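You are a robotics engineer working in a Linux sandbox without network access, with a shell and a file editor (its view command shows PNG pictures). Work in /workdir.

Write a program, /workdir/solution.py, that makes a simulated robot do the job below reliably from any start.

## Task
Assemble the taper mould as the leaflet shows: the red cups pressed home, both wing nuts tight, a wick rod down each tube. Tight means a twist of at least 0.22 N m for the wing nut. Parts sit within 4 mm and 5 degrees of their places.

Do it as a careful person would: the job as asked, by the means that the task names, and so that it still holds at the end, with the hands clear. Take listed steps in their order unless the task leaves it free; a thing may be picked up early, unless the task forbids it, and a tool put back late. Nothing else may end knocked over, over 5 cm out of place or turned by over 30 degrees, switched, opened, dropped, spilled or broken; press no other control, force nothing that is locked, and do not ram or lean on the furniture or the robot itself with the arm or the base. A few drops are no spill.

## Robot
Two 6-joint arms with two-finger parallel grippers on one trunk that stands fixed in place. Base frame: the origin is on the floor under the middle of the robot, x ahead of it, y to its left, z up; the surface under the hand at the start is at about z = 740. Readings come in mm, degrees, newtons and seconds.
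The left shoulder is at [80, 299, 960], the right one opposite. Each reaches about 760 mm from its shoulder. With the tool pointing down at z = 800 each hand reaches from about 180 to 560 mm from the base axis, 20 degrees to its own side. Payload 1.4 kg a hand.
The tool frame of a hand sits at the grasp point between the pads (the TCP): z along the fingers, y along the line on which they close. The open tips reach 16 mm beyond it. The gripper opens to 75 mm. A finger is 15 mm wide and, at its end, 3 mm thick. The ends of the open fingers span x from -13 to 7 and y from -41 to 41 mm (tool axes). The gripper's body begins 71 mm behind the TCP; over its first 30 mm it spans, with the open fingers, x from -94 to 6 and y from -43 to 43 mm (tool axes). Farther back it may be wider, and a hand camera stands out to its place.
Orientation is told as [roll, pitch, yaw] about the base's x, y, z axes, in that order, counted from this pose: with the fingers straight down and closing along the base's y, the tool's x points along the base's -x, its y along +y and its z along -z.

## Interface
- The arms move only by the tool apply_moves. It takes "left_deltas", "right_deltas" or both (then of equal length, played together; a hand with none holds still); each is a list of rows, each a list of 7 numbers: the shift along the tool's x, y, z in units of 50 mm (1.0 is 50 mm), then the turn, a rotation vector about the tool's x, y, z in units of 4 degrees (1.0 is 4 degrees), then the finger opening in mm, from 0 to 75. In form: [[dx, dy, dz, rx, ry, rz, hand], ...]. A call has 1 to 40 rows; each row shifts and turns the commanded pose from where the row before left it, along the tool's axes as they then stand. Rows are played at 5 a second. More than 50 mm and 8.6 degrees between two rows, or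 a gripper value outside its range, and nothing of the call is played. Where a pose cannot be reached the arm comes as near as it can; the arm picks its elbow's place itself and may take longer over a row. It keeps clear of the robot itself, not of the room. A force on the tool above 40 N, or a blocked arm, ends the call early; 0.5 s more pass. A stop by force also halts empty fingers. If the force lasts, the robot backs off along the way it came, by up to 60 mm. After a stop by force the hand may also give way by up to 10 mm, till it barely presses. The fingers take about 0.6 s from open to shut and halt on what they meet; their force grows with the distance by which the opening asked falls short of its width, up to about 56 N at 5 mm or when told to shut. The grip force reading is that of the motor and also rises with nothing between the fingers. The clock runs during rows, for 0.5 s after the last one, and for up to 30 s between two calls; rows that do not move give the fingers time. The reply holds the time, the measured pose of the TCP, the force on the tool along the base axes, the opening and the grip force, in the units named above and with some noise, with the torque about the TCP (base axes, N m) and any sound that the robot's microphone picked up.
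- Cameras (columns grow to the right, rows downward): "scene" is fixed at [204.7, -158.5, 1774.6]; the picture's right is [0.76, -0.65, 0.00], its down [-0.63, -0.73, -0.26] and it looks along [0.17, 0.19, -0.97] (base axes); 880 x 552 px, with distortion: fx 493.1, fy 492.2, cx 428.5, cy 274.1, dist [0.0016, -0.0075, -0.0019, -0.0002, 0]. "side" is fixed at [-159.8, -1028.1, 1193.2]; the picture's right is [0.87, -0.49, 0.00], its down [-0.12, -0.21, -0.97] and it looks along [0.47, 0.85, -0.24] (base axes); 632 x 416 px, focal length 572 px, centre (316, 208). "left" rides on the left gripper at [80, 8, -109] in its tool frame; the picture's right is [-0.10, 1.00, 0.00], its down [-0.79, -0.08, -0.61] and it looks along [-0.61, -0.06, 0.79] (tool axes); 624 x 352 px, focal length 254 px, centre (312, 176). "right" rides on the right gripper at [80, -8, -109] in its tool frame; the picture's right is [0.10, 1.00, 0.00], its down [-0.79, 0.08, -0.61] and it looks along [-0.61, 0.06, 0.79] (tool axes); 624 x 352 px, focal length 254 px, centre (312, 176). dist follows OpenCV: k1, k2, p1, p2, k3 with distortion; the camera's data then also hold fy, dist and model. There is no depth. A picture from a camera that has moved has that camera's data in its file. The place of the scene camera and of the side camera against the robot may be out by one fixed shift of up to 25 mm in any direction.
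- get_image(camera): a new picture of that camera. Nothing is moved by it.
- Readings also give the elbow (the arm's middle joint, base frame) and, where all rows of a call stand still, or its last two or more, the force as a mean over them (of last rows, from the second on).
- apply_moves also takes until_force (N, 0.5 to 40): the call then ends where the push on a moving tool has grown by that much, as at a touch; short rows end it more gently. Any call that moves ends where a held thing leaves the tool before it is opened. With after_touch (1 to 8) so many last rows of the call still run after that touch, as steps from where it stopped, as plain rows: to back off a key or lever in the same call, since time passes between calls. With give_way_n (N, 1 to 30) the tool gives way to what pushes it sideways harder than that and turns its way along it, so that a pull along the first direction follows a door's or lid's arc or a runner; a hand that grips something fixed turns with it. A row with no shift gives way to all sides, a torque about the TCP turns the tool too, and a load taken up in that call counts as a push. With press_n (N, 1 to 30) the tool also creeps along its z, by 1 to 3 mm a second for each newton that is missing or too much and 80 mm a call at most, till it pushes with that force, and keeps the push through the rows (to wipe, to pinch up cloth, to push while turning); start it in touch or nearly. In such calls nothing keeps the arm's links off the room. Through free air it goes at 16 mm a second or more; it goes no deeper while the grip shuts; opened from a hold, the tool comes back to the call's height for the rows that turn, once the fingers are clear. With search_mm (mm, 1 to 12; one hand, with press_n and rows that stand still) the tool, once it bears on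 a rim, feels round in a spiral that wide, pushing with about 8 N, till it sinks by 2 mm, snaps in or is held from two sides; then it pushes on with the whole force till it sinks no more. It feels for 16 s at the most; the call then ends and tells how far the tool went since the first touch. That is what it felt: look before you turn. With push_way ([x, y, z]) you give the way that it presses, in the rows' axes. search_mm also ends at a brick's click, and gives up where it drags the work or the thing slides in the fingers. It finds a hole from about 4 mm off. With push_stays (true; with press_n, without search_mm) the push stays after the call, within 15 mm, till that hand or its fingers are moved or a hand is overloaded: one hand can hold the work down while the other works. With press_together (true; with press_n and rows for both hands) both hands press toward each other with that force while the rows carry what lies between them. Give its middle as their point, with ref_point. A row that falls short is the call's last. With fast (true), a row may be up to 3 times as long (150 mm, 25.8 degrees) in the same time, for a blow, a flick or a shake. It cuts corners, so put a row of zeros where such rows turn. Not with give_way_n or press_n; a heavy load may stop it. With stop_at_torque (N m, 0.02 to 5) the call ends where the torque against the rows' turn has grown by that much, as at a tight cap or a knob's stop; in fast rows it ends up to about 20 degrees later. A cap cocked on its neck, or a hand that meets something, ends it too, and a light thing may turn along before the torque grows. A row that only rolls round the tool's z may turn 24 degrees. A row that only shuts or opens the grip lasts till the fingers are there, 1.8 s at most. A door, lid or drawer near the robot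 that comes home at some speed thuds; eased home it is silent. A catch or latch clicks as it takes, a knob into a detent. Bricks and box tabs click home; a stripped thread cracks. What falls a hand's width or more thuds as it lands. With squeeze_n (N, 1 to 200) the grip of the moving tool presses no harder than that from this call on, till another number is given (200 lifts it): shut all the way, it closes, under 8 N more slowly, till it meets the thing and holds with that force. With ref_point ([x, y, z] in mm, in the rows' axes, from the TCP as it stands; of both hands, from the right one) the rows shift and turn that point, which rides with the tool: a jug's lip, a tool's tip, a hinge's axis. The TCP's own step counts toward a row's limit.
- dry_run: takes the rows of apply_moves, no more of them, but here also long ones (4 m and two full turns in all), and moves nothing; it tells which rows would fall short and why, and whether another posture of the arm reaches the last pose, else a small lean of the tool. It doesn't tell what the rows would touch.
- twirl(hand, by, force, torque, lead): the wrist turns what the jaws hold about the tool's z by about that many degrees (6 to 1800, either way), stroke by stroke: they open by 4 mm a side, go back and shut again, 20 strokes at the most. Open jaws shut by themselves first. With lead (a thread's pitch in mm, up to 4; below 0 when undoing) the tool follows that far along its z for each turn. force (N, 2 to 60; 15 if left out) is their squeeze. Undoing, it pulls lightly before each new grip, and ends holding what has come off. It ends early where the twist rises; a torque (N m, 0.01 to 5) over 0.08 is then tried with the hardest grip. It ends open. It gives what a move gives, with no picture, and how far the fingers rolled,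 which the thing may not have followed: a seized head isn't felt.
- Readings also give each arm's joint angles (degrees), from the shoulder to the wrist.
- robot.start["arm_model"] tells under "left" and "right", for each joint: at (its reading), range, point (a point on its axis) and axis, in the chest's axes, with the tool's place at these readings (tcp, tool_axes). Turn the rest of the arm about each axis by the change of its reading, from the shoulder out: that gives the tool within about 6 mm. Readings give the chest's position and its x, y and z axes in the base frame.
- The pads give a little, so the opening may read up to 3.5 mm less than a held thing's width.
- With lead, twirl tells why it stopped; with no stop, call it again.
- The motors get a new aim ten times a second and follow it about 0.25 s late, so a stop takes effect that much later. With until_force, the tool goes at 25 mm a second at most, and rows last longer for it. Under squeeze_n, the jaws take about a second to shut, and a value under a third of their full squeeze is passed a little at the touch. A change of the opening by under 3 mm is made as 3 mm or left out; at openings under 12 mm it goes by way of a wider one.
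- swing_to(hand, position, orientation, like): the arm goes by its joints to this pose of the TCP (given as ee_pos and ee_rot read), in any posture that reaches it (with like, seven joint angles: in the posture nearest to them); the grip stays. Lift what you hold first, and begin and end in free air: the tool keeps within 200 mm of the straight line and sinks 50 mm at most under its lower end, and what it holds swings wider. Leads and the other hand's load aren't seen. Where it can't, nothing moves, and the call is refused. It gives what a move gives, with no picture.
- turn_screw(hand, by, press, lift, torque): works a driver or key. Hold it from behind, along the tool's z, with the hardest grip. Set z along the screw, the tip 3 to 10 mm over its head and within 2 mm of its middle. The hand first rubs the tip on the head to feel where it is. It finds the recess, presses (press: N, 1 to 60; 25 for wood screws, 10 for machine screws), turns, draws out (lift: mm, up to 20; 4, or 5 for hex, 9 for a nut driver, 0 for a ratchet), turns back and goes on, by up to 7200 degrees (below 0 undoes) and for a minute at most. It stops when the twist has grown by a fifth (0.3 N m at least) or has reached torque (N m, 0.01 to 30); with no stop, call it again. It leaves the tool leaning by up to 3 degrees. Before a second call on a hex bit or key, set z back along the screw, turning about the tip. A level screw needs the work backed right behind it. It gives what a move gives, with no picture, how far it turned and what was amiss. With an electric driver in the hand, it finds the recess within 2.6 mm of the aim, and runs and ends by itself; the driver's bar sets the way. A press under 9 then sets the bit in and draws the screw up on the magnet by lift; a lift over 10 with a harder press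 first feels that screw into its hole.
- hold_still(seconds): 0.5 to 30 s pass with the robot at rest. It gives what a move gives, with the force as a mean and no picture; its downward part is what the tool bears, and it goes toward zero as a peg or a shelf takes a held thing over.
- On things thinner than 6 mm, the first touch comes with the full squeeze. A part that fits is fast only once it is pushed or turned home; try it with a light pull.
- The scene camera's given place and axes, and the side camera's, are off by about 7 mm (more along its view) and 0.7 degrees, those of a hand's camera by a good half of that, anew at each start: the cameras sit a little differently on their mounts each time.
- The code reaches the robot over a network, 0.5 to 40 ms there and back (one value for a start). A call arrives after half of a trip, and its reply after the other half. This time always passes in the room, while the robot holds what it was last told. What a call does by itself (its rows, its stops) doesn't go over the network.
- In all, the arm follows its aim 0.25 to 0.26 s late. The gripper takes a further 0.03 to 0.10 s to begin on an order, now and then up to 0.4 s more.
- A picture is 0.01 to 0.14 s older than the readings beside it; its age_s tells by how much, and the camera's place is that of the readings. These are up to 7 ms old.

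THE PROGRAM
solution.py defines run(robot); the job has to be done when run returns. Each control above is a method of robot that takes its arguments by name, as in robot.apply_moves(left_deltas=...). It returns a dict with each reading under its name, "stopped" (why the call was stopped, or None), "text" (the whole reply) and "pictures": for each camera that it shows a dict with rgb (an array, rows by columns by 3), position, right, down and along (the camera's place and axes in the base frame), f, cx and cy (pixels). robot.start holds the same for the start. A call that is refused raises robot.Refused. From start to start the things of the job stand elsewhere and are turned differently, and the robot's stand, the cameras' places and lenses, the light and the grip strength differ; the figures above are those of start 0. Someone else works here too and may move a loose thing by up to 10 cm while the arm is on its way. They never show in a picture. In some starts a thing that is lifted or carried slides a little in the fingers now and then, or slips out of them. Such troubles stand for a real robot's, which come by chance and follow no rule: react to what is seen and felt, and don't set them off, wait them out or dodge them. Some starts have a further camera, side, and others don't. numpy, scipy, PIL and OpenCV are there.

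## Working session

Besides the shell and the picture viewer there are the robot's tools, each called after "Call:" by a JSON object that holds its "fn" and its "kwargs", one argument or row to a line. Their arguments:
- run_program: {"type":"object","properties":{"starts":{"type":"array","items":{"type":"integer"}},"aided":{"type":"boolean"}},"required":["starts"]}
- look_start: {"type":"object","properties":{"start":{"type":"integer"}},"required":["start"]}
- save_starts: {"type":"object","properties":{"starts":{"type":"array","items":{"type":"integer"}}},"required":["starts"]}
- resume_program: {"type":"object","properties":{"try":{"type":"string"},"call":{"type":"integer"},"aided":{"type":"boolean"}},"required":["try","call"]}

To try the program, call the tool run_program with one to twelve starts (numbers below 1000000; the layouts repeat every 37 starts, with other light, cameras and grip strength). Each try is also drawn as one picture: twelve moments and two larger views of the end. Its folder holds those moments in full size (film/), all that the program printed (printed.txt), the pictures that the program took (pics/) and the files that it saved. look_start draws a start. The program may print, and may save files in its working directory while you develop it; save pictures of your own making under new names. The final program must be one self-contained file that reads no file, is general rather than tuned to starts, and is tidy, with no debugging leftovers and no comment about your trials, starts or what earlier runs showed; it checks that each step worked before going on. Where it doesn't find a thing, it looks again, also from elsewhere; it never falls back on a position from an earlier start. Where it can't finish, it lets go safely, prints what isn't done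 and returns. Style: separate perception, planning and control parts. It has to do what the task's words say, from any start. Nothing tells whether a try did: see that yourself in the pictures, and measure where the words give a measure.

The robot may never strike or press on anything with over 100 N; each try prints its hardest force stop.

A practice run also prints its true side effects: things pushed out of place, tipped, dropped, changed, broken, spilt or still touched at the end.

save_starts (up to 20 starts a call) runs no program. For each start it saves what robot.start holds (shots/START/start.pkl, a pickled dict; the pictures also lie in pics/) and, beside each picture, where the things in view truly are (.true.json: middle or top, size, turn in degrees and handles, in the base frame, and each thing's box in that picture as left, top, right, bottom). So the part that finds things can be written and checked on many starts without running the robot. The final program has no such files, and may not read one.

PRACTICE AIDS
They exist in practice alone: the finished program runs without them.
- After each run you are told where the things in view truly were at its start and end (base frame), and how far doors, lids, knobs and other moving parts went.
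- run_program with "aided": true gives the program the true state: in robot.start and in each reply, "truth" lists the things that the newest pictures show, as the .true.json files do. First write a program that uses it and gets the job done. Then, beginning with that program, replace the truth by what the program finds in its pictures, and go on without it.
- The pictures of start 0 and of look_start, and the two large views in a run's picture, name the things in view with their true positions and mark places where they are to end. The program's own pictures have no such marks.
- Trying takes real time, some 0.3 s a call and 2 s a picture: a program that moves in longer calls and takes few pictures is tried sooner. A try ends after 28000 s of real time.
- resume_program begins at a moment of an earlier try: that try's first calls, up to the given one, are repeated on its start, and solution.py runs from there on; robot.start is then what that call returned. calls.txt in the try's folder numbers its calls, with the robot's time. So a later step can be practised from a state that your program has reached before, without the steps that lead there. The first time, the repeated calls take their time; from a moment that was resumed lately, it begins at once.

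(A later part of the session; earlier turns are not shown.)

```bash
cd /workdir; ls dev dev/src; wc -l dev/src/*.py
```

```text
dev:
__pycache__
build.py
cv.py
d.py
data.py
e1.py
e2.py
e3.py
e4.py
e5.py
ed.py
ex.py
ex2.py
full.py
harness.py
hv.py
kin0.py
lg.sh
lose.py
mould.py
pl.py
plot.py
pm.py
r1.py
r2.py
r3.py
rc.py
rect.py
src
src_025
src_026
t1.py
t10.py
t11.py
t12.py
t13.py
t14.py
t15.py
t16.py
t17.py
t2.py
t20.py
t21.py
t22.py
t23.py
t24.py
t25.py
t26.py
t27.py
t28.py
t29.py
t3.py
t30.py
t31.py
t32.py
t33.py
t34.py
t35.py
t36.py
t37.py
t4.py
t40.py
t41.py
t42.py
t43.py
t44.py
t45.py
t46.py
t47.py
t48.py
t49.py
t5.py
t50.py
t51.py
t52.py
t53.py
t54.py
t55.py
t56.py
t57.py
t58.py
t59.py
t6.py
t7.py
t8.py
t9.py
undefined.py
vis0.py
viz.py
vw.py

dev/src:
a_geometry.py
b_shapes.py
c_kinematics.py
d_edges.py
e_board.py
f_parts.py
g_workspace.py
h_clearance.py
i_plans.py
m_arm.py
n_hand.py
o_nuts.py
p_job.py
   126 dev/src/a_geometry.py
   191 dev/src/b_shapes.py
   173 dev/src/c_kinematics.py
   240 dev/src/d_edges.py
   106 dev/src/e_board.py
   405 dev/src/f_parts.py
   194 dev/src/g_workspace.py
   111 dev/src/h_clearance.py
   465 dev/src/i_plans.py
   224 dev/src/m_arm.py
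   287 dev/src/n_hand.py
    71 dev/src/o_nuts.py
   212 dev/src/p_job.py
  2805 total
```

```bash
cd /workdir; cat dev/src/i_plans.py
```

```text
# ======================================================================================================
# Planning: grips and moves
# ======================================================================================================

ENTRY = {CUP: 15.0, TUBE: 18.0, PLATE: 31.0, NUT: 16.0, ROD: 103.0}  # from where a part is lowered into its place
FINGER_ROOM, RELEASE_ROOM = 8.0, 5.0  # between each open finger and the part
ROOMS = ((FINGER_ROOM, 0.0), (FINGER_ROOM / 2, LAST_RESORT))  # for taking a part, with their costs
REGRIP_COST = 8.0
ROD_FALL = 6.0  # how far a rod may drop into its tube when it is let go
# For turning, a nut is held by its hub, with the tool tipped so that the wrist stays over the stud.
HUB_GRIP = pose(about(EY, -15 * DEG) @ FINGERS_DOWN, 1.5 * EZ) @ pose(position=(-1, 0, -13.5))
SWEEP, WING_ROOM = 95 * DEG, 52.0


@dataclass
class Grips:
    """Ways to hold a part: the tool's poses in the part's frame, and how poor each is."""

    tools: np.ndarray
    costs: np.ndarray

    def __getitem__(self, chosen):
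        return Grips(self.tools[chosen], self.costs[chosen])


def make_grips(*families):
    """Each family: the turn about the part's z and x, the points taken and the pads' points, with costs."""
    tools, costs = [], []
    for spin, skew, points, pads in families:
        tilts = np.arange(-180, 180, 7.5) * DEG
        turned = about(EZ, spin * DEG) @ about(EX, skew * DEG) @ about(EY, tilts) @ FINGERS_DOWN
        for *point, point_cost in points:
            for x, z, pad_cost in pads:
                tools.append(pose(turned, point) @ pose(position=(-x, 0, -z)))
                costs += [point_cost + pad_cost + abs(skew) / 10] * len(turned)
    return Grips(np.concatenate(tools), np.array(costs))


TIP_PADS = [(-1, 10, 0), (-0.5, 12, 0.6), (-7, 7.5, 0.3), (-6, 10, 1.0), (2.5, 12.5, 1.2)]
EDGE_PADS = [(4.3, 14.2, 2.5), (1, 13.8, 2), (-3.8, 12.4, 2)]  # for a flag that lies flat
PLATE_POINTS = [(x, 0, 0, (x / 90) ** 2) for x in range(-120, 121, 30)]
GRIPS = {
    CUP: make_grips((0, 0, [(0, 0, 5, 0), (0, 0, 9, 0.3)], [(-1, 10, 0.2), (-3, 6, 0), (-1, 12.5, 1.5)])),
    TUBE: make_grips((0, 0, [(0, 0, 25, 0), (0, 0, 8, 0.5)], [(-1, 9, 0.6), (-3, 3, 0), (-1, 12, 1.8)])),
    PLATE: make_grips(*[(0, skew, PLATE_POINTS, [(-1, 9, 0.6), (-4, 1, 0)]) for skew in (0, 14, -14, 22, -22)]),
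    NUT: make_grips((0, 0, [(0, 0, 0.5, 0)], TIP_PADS[:2]), (90, 0, [(0, 0, 8.1, 1)], [(-2, 7, 0)])),
    ROD: make_grips((0, 0, [(0, 0, 3, 0)], [(-1, 9, 0)]), (90, 0, [(0, 0, 0, 1)], TIP_PADS[:3] + EDGE_PADS)),
}


def tool_attitudes(yaw, skew, tilt):
    """The tool's orientations for angles in degrees: its heading, then how it leans along its y and its x."""
    return about(EZ, yaw * DEG) @ about(EX, skew * DEG) @ about(EY, tilt * DEG) @ FINGERS_DOWN


def pinches(part, any_way):
    """Grips across a squat part or a rod's flag as it lies: along its x, or from any side."""
    yaw, skew, tilt = (grid(range(0, 360, 15), (0, -12, 12, -24, 24), range(-48, 49, 12)) if any_way
                       else grid((0, 180), [0], range(-48, 49, 4)))
    rotations = tool_attitudes(yaw + yaw_of(part.frame) / DEG + 90, skew, tilt)
    points, closing = carry(part.frame, part.kind.body), rotations[..., 1]
    spans = closing @ points.T
    ends = np.stack([np.exp((sign * spans - (sign * spans).max(1, keepdims=True)) / 0.7) for sign in (1, -1)], 1)
    contacts = ends @ points / ends.sum(-1, keepdims=True)
    opposed = angle_between(contacts[:, 0] - contacts[:, 1], closing) < 28 * DEG
    contacts = np.where(opposed[:, None, None], contacts, points.mean(0) if part.kind is ROD else part.middle)
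    lowest = np.take_along_axis(contacts, contacts[..., 2:].argmin(1)[:, None], 1)[:, 0]
    lowest += closing * ((spans.max(1) + spans.min(1)) / 2 - (lowest * closing).sum(1))[:, None]
    sideways = np.arange(-10, 11, 2.0)[:, None, None] * unit(np.cross(closing, EZ))
    tools = shifted(pose(rotations, lowest) @ pose(position=(2, 0, -7)), sideways)
    clearances = tip_clearance(tools, np.ptp(spans, axis=1) + 2 * FINGER_ROOM)
    tools = shifted(tools, np.maximum(1 - clearances, 0)[..., None] * EZ)
    edges = faces(FINGER_PAD[:, ::2])
    margins = -(carry(invert(tools), contacts)[..., ::2] @ edges[:, :2].T + edges[:, 2]).max(-1).max(-1)
    best = (np.minimum(margins, 4) - 0.01 * norm(sideways)).argmax(0), np.arange(len(yaw))
    costs = 3.0 * ~opposed + abs(np.sin(yaw * DEG)) + np.maximum(2.5 - margins[best], 0) ** 2 / 2
    off_wire = (abs(closing @ axis_of(part.frame)) < 0.8) | (part.kind is not ROD)
    return Grips(invert(part.frame) @ tools[best], costs)[(margins[best] > -0.5) & off_wire]


def tip_clearance(tools, openings):
    """How high the fingertips stay over the ground as they open this wide."""
    sides = (np.asarray(openings)[..., None] / 2 + 3) * np.array([-1, -0.5, 0.5, 1])
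    points = (carry(tools, FINGER_PAD)[..., None, :, :] + sides[..., None, None] * tools[..., None, None, :3, 1])
    return (points[..., 2] - ground(points)).min((-1, -2))


def widths(kind, tools):
    """How wide a part is between the fingers, for poses of the tool in its frame."""
    return np.ptp(tools[..., :3, 1] @ kind.body.T, axis=-1)


def displaced(grip, meant, actual):
    """The grip that results from another tool pose than was meant; the fingers centre the part and square it."""
    return grip @ nudged(np.eye(4), difference(invert(meant) @ actual, np.eye(4)) * (1, 0, 1, 0, 1, 0))


@dataclass
class Taking:
    """A plan to take a part, with the cost of all that follows from it."""

    cost: float = np.inf
    side: str = None
    part: Part = None
    tool: np.ndarray = None
    grip: np.ndarray = None  # the tool's pose in the part's frame once the fingers have shut
    room: float = FINGER_ROOM

    @property
    def opening(self):
        return widths(self.part.kind, invert(self.part.frame) @ self.tool) + 2 * self.room


@dataclass
class Putting:
    """A plan to put a held part into a place, or down somewhere; for good, or for a new grip."""

    cost: float = np.inf
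    goal: np.ndarray = None
    place: int = None
    for_good: bool = False


@dataclass
class Turning:
    """A plan to turn a nut. The hand rolls round an axis that leans toward its shoulder as far as it has to."""

    cost: float = np.inf
    side: str = None
    azimuth: float = 0.0
    lean: float = 0.0

    @property
    def attitude(self):
        return about(EZ, self.azimuth) @ about(EY, -self.lean)

    def tools(self, centre, rolls):
        return pose(self.attitude @ about(EZ, rolls), centre) @ HUB_GRIP

    def roll(self, tool):
        return yaw_of(self.attitude.T @ rot(tool @ invert(HUB_GRIP)))

    def first_roll(self, nut):
        """The roll farthest back at which the wings lie between the fingers."""
        return SWEEP - (SWEEP + self.azimuth - yaw_of(nut.frame)) % np.pi


def spins(kind, free=False):
    """The turns about a part's z that make no difference."""
    return pose(about(EZ, np.arange(0, 360, 15 if kind.round or free else 180) * DEG))


def lift_height(part):
    """How far a part has to be lifted straight up before it can be carried off."""
    if stands(part, ROD):
        return ENTRY[ROD] if abs(part.frame[1, 3]) < BASE[:, 1].max() else RACK[:, 2].max() - MAT_TOP + 7
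    return 30.0


def cheapest(plans):
    return min(plans, key=lambda plan: plan.cost)


class Planner:
    """Chooses the arm, the grip and the way of each move."""

    def __init__(self, workspace, models):
        self.workspace, self.models = workspace, models
        self.used_rests = []  # those of the part that is being worked on; none is used twice

    def obstacles(self, but=None):
        """All but one part. Once the guide plate is on, it and the tubes are as firm as a floor."""
        parts = [part for part in self.workspace.parts if part is not but]
        firm = [part for part in parts if part.place is not None and part.kind in (PLATE, TUBE)
                and self.workspace.mounted(PLATE)]
        room = [self.workspace.platform + np.sign(PLATFORM - PLATFORM.mean(0)) * 12] + (self.workspace.leaflet or [])
        return Obstacles([piece for part in parts if part not in firm for piece in part.pieces] + FIXTURES + room,
                         FLOORS + [part.pieces[0] for part in firm])

    def rate(self, side, tools, openings, rise, obstacles, costs, keep=3, target=None):
        """For a table of tool poses, the cheapest of each column that can be reached from straight above.

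        The hand has to be clear of the obstacles whether open or shut, and of the target while it is open.
        Gives the costs and the rows.
        """
        model, shape = self.models[side], tools.shape[:2]
        costs = np.where(slant(tools) < 62 * DEG, costs + np.zeros(shape), np.inf)
        live = np.isfinite(costs)
        joints = np.zeros((3, *shape, 6))
        joints[:, live] = model.solve(shifted(tools[live], np.array([0, 0.4, 1])[:, None, None] * rise * EZ))[0]
        costs[live] += strain(model, joints[0, live]) + strain(model, joints[2, live]) / 2 + joints[0, live, 5] ** 2 / 5
        openings = openings + np.zeros(shape)
        checked = ~np.isfinite(costs) | (openings > WIDE_OPEN)
        costs[checked] = np.inf
        for _ in range(4):
            rank = np.argsort(np.argsort(np.where(checked, np.inf, costs), 0), 0)
            due = ~checked & (rank < keep) & (costs < np.where(checked, costs, np.inf).min(0) - 0.2)
            if due.any():
                wide = arm_balls(model, joints[:, due], openings[due])
                shut = arm_balls(model, joints[:2, due], np.maximum(openings[due] - 2.3 * FINGER_ROOM, 0))
                gaps = obstacles.gaps(np.r_[wide, shut], at_work=True).min(0)
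                costs[due] += crowding(gaps if target is None else np.minimum(gaps, target.gaps(wide).min(0)))
                checked |= due
        costs[~checked] = np.inf
        return costs.min(0), costs.argmin(0)

    def takings(self, side, part, grips, obstacles):
        """The cost of taking a part with each grip, and the tool's poses for it.

        Either end of a lying tube may become its top. The fingers may come askew to the flag of a standing rod;
        they turn it as they shut.
        """
        kind, frame = part.kind, part.frame
        if kind.round and part.tilt > 3 * DEG:
            frame = pose(about(EZ, np.arctan2(frame[1, 2], frame[0, 2])) @ about(EY, part.tilt), pos(frame))
        turns = spins(kind, free=stands(part, ROD)) if grips is GRIPS[kind] else (invert(frame) @ part.frame)[None]
        if kind is TUBE and not stands(part, TUBE):
            turns = np.r_[turns, turns @ pose(about(EX, np.pi))]
        tools = (frame @ turns)[:, None] @ grips.tools
        skew = np.arcsin(abs(tools[..., 2, 1]).clip(0, 1))
        costs = np.where(skew < 40 * DEG, (skew / (25 * DEG)) ** 2 + (slant(tools) / (45 * DEG)) ** 2, np.inf)
        if stands(part, ROD):
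            askew = abs(turns[:, 1, :1]) * np.where(abs(grips.tools[:, 1, 1]) > 0.5, 1, 10)
            costs += np.where(askew < 0.8, 2 * askew ** 2, np.inf)
        sizes, best = widths(kind, turns[:, None] @ grips.tools), (np.full(len(grips.costs), np.inf), 0)
        for room, penalty in ROOMS:
            if best[0].min() > LAST_RESORT:
                rated = self.rate(side, tools, sizes + 2 * room, lift_height(part), obstacles,
                                  costs + grips.costs + penalty, target=Obstacles(part.pieces, []))
                best = np.minimum(best[0], rated[0]), np.where(rated[0] < best[0], rated[1], best[1])
        return best[0], tools[best[1], np.arange(len(grips.costs))]

    def fittings(self, side, kind, place, grips, obstacles):
        """The cost of putting a part into its place with each grip, and the part's poses for it."""
        goals = PLACES[kind][place] @ spins(kind, free=kind is NUT)
        tools = goals[:, None] @ grips.tools
        costs = (slant(tools) / (25 * DEG if kind in (CUP, NUT) else 35 * DEG)) ** 2
        costs += (norm(pos(grips.tools)[:, :2]) / 28) ** 2 * (kind is PLATE)
        costs[slant(tools) > (33 if kind is NUT else 53) * DEG] = np.inf
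        openings = widths(kind, grips.tools) + 2 * RELEASE_ROOM
        tools = shifted(tools, ROD_FALL * (kind is ROD) * EZ)
        costs, rows = self.rate(side, tools, openings, max(ENTRY[kind], 25), obstacles, costs)
        return costs, goals[rows]

    def spots(self, part):
        """Free places on the mat to put a part down at: some that both arms reach, and some handy for each."""
        x, y = grid(np.arange(-120, 141, 15.0), np.arange(-270, 281, 15.0))
        places = np.c_[x, y]
        boxes = bounds(self.workspace.pieces(part) + FIXTURES + [BASE] + RESTS)[..., :2]
        room = norm(np.maximum(boxes[:, 0] - places[:, None], places[:, None] - boxes[:, 1]).clip(0)).min(1)
        room = room - min(part.kind.radius, 25)
        costs = np.where(room > 8, 4 * np.maximum(1 - room / 45, 0) ** 2, np.inf)
        reaches = np.array([norm(places - pos(model.shoulder())[:2]) for model in self.models.values()])
        chosen = []
        for awkwardness in [reaches.max(0), abs(reaches[0] - 400), abs(reaches[1] - 400)] * 3:
            best = np.argmin(costs + awkwardness / 50)
            if np.isfinite(costs[best]):
                chosen.append(np.r_[places[best], MAT_TOP])
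                costs[norm(places - places[best]) < 40] = np.inf
        return chosen

    def has_room(self, part, frames):
        balls = np.pad(carry(frames, part.kind.wires), ((0, 0), (0, 0), (0, 1)))
        return Obstacles(self.workspace.pieces(part) + FIXTURES, []).gaps(balls) > 8

    def rests(self, part):
        """Groups of poses in which a part could wait for a new grip, the most useful first."""
        def free(frames):
            used = np.array(self.used_rests + [part.frame])[:, None]
            again = (norm(pos(frames) - pos(used)) < 20) & (angle_between(axis_of(frames), axis_of(used)) < 25 * DEG)
            return frames[self.has_room(part, frames) & ~again.any(0)]

        kind = part.kind
        if kind is ROD:
            yield [PLACES[ROD][place] for place in self.workspace.free_places(ROD)]
        if kind is PLATE:
            yield free(shifted(resting_plate(), np.array([(-23, y, 0) for y in (42, -42, 0)])))
        spots = self.spots(part)
        for rotation in [swing(up, EZ) for up in kind.rests[:2]] * bool(spots):
            yaws = np.arange(12) * 150 if rotation[2, 2] < 0.99 else [0] if kind.round else (0, 90, 45, 135)
            frames = np.array([pose(about(EZ, yaw * DEG) @ rotation, spot) for spot in spots for yaw in yaws])
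            frames = lowered(kind, shifted(frames, -rot(frames) @ kind.middle))
            yield free(frames[(ground(carry(frames, kind.wires)) == MAT_TOP).all(1)])

    def settings(self, side, kind, rest, grips, obstacles):
        """The cost of putting a part down with each grip so that it comes to a rest, and its poses for it.

        A squat part may be let go tipped; it rights itself. A rod may wait in a tube turned in any way.
        """
        in_tube = stands(Part(kind, rest), ROD)
        turns = spins(kind, free=in_tube)
        frames, tips = (rest @ turns)[:, None], np.array([0, 10, 19, 26, 32, 37])[:, None, None] * DEG
        if kind is not NUT and (kind is not CUP or axis_of(rest)[2] < 0.9):
            tips = tips[:1]
        tools = frames @ grips.tools
        rotations = turn(unit(np.cross(axis_of(tools), -EZ)) * np.minimum(tips, slant(tools))[..., None]) @ rot(frames)
        positions = carry(rest, kind.middle) - rotations @ kind.middle
        positions[..., 2] = carry(rest, kind.vertices)[:, 2].min() - (rotations[..., 2, :] @ kind.vertices.T).min(-1)
        goals = pose(rotations, positions).reshape(-1, len(grips.costs), 4, 4)
        tools = goals @ grips.tools
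        costs = np.repeat((tips[:, 0] / (17 * DEG)) ** 2, len(turns), 0) + (slant(tools) / (45 * DEG)) ** 2
        openings = widths(kind, grips.tools) + 2 * RELEASE_ROOM
        falls = np.maximum(1 - tip_clearance(tools, openings), 0)
        goals = shifted(goals, falls[..., None] * EZ)
        tools = shifted(goals @ grips.tools, ROD_FALL * in_tube * EZ)
        costs = np.where((abs(tools[..., 2, 1]) < 0.6) & (falls < 8), costs + (falls / 2.5) ** 2, np.inf)
        costs, rows = self.rate(side, tools, openings, lift_height(Part(kind, rest)), obstacles, costs, keep=5)
        return costs, goals[rows, np.arange(len(rows))]

    def finishes(self, side, kind, grips, obstacles):
        """For each grip, the best way straight into a free place.

        Rods fill the tube farthest from the rack first. A tube that has drawn a cup out goes back to that socket.
        """
        parked = [place for place, part in self.workspace.mounted(kind).items()
                  if part.slack and (kind is ROD or part.doubts)]
        free = sorted(self.workspace.free_places(kind) + parked * (self.workspace.held is None))
        urgent = [place for place, cup in self.workspace.mounted(CUP).items() if cup.slack and place in free]
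        options = [(*self.fittings(side, kind, place, grips, obstacles), place)
                   for place in (free[-1:] if kind is ROD else urgent or free)]
        return [cheapest(Putting(costs[i], goals[i], place, True) for costs, goals, place in options)
                for i in range(len(grips.costs))]

    def prospect(self, part, obstacles, finish_costs):
        """The cost of going on with a part that waits somewhere, by the better arm."""
        pinched = part.kind is NUT and part.tilt > 30 * DEG
        grips = pinches(part, False) if pinched else GRIPS[part.kind]
        awry = slant(grips.tools) / DEG
        righting = np.where(awry < (86 if pinched else 76), 4 + (np.maximum(awry - 55, 0) / 12) ** 2, 2 * REGRIP_COST)
        righting += LAST_RESORT * (part.kind is ROD)
        return min((self.takings(side, part, grips, obstacles)[0]
                    + np.minimum(np.inf if pinched else finish_costs[side], REGRIP_COST + righting)).min()
                   for side in self.models)

    def detours(self, side, part, grips, obstacles, finish_costs):
        """For each grip, the best way to put a part down so that either arm can go on from there."""
        kind, best = part.kind, [Putting()] * len(grips.costs)
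        for rests in self.rests(part):
            found = 0
            for rest in rests:
                costs, goals = self.settings(side, kind, rest, grips, obstacles)
                if np.isfinite(costs).any():
                    waiting = Part(kind, rest)
                    prospect = min(self.prospect(waiting, obstacles, finish_costs), 2 * LAST_RESORT)
                    place = next((i for i, frame in enumerate(PLACES[kind]) if frame is rest), None)
                    best = [cheapest([old, Putting(REGRIP_COST + cost + prospect, goal, place)])
                            for old, cost, goal in zip(best, costs, goals)]
                    found += prospect < REGRIP_COST + (4 if axis_of(rest)[2] > 0.9 else 8)
                    if found > 2:
                        return best
            if found:
                break
        return best

    def finish_costs(self, kind, obstacles):
        """For each side and grip, the cost of getting a held part into its place; a rod may wait in a tube first."""
        costs, waits = {}, [PLACES[ROD][place] for place in self.workspace.free_places(ROD) if kind is ROD]
        for side in self.models:
            direct = [putting.cost for putting in self.finishes(side, kind, GRIPS[kind], obstacles)]
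            later = [REGRIP_COST + 2 + self.settings(side, kind, wait, GRIPS[kind], obstacles)[0] for wait in waits]
            costs[side] = np.min([direct] + later, 0)
        return costs

    def plan_taking(self, parts, sides=SIDES):
        """The best way to take one of these parts of a kind: for its place if that can be, else for a detour."""
        kind, obstacles = parts[0].kind, {part: self.obstacles(but=part) for part in parts}
        finish_costs, best = self.finish_costs(kind, obstacles[parts[0]]), Taking()
        for any_way in (False, True)[:1 if kind in (TUBE, PLATE) or stands(parts[0], ROD) else 2]:
            options = []
            for part in parts:
                grips = pinches(part, any_way) if any_way or (kind is NUT and part.tilt > 30 * DEG) else GRIPS[kind]
                options += [(side, part, grips, *self.takings(side, part, grips, obstacles[part]))
                            for side in sides if len(grips.costs)]
            for side, part, grips, costs, tools in options:
                if grips is GRIPS[kind]:
                    totals = costs + finish_costs[side]
                    i = totals.argmin()
                    best = cheapest([best, Taking(totals[i], side, part, tools[i], grips.tools[i])])
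            for side, part, grips, costs, tools in sorted(options, key=lambda option: option[3].min()):
                if best.cost > REGRIP_COST + costs.min() + 4:
                    chosen = np.argsort(costs)[:min(70, np.isfinite(costs).sum())]
                    detours = self.detours(side, part, grips[chosen], obstacles[part], finish_costs)
                    best = cheapest([best] + [Taking(costs[i] + detour.cost, side, part, tools[i], grips.tools[i])
                                              for i, detour in zip(chosen, detours)])
            if best.cost < LAST_RESORT:
                break
        return best

    def revised(self, plan):
        """A plan to take a part, made to fit what the latest picture shows of it."""
        part, before = plan.part, plan.part.frame
        if part not in self.workspace.parts:
            raise Interrupted("the part isn't where it was")
        self.workspace.sharpen(part)
        change, ideal = difference(part.frame, before), part.frame @ invert(before) @ plan.tool
        tools = np.stack([ideal, pose(rot(plan.tool), pos(ideal))])[int(stands(part, ROD)):]
        rooms, penalties = np.array(ROOMS).T[..., None]
        costs, rows = self.rate(plan.side, np.stack([tools, tools]), plan.opening + 2 * (rooms - plan.room),
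                                lift_height(part), self.obstacles(but=part), penalties)
        slight = norm(change[:3]) < 2.5 and norm(change[3:]) < 8 * DEG
        worse = costs.min() > LAST_RESORT * (1 + plan.cost // LAST_RESORT)
        if norm(change[:3]) > 15 or norm(change[3:]) > 15 * DEG or (worse and not slight):
            raise Interrupted("the part lies otherwise than it seemed")
        chosen = 0 if costs[0] < costs[-1] + 0.5 else -1
        plan.tool, plan.room = tools[chosen], rooms[rows[chosen], 0]
        plan.grip = displaced(plan.grip, ideal, plan.tool)
        return plan

    def plan_turning(self, nut):
        obstacles, centre, plans = self.obstacles(but=nut), pos(PLACES[NUT][nut.place]) - 3 * EZ, []
        for side, model in self.models.items():
            x, y, _ = centre - pos(model.shoulder())
            for lean in np.arange(0, 17, 2) * DEG:
                plan = Turning(0.0, side, np.arctan2(y, x), lean)
                tools = plan.tools(centre, np.linspace(-SWEEP, SWEEP, 13))
                plan.cost = self.rate(side, tools[None], WING_ROOM, 15, obstacles, (lean / (8 * DEG)) ** 2)[0].max()
                plans.append(plan)
        return cheapest(plans)

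    def viewpoint(self, point, poorness, screens, distances):
        """The side and the joints for a close look at a point; poorness rates the directions to the camera."""
        *angles, distance = grid(range(0, 360, 15), (-25, 0, 25), range(-45, 46, 15), distances)
        rotations, obstacles, best = tool_attitudes(*angles), self.obstacles(), (2 * LAST_RESORT, None, None)
        for side in SIDES:
            seat = self.models[side].seat()
            tools = pose(rotations, point) @ pose(position=-carry(seat, distance[:, None] * (0, -0.1, 1)))
            eyes = pos(tools @ seat)
            costs = poorness(unit(eyes - point)) + 20 * screened(point, eyes, screens) + distance / 50
            costs += np.where(pos(tools)[:, 2] > point[2] + 30, (slant(tools) / (45 * DEG)) ** 2, np.inf)
            cost, row = self.rate(side, tools[:, None], WIDE_OPEN, 10, obstacles, costs[:, None], keep=20)
            best = min(best, (cost[0], side, self.models[side].solve(tools[row[0]])[0]), key=lambda entry: entry[0])
        return best[1:]

    def plan_pressing(self, part):
        """The most upright way to grip a part that sits in its place."""
        plans, grips = [], GRIPS[part.kind]
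        for side in self.models:
            costs, tools = self.takings(side, part, grips, self.obstacles(but=part))
            costs += (slant(tools) / (15 * DEG)) ** 2
            plans.append(Taking(costs.min(), side, part, tools[costs.argmin()], grips.tools[costs.argmin()]))
        return cheapest(plans)

    def plan_putting(self, side, part, grip, handicap=0.0):
        """The best way on with a part that is held with this pose of the tool in its frame.

        The handicap counts against putting it straight into its place.
        """
        grips, obstacles = Grips(grip[None], np.zeros(1)), self.obstacles(but=part)
        plans = self.finishes(side, part.kind, grips, obstacles)
        plans[0].cost += handicap
        if plans[0].cost > REGRIP_COST + 4:
            plans += self.detours(side, part, grips, obstacles, self.finish_costs(part.kind, obstacles))
        return cheapest(plans)

    def plan_riddance(self, side, part, grip):
        """The last resort for a held part: to be let go over a free spot, so that it falls and topples least."""
        kind, spots = part.kind, np.array(self.spots(part))
        rotations = tool_attitudes(*grid(range(0, 360, 15), (-25, 0, 25), range(-45, 46, 15)))[:, None] @ rot(grip).T
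        goals = lowered(kind, pose(rotations, spots - rotations @ kind.middle).reshape(-1, 4, 4))
        opening = widths(kind, grip) + 2 * RELEASE_ROOM
        goals = shifted(goals, np.maximum(3 - tip_clearance(goals @ grip, opening), 0)[:, None] * EZ)
        costs = ((carry(goals, kind.middle)[:, 2] - MAT_TOP) / 4 + unrest(kind, goals) / (30 * DEG)
                 + (slant(goals @ grip) / (45 * DEG)) ** 2 + LAST_RESORT * ~self.has_room(part, goals))
        cost, row = self.rate(side, (goals @ grip)[:, None], opening, 30, self.obstacles(but=part), costs[:, None], 60)
        return Putting(cost[0], goals[row[0] if np.isfinite(cost[0]) else costs.argmin()])
```

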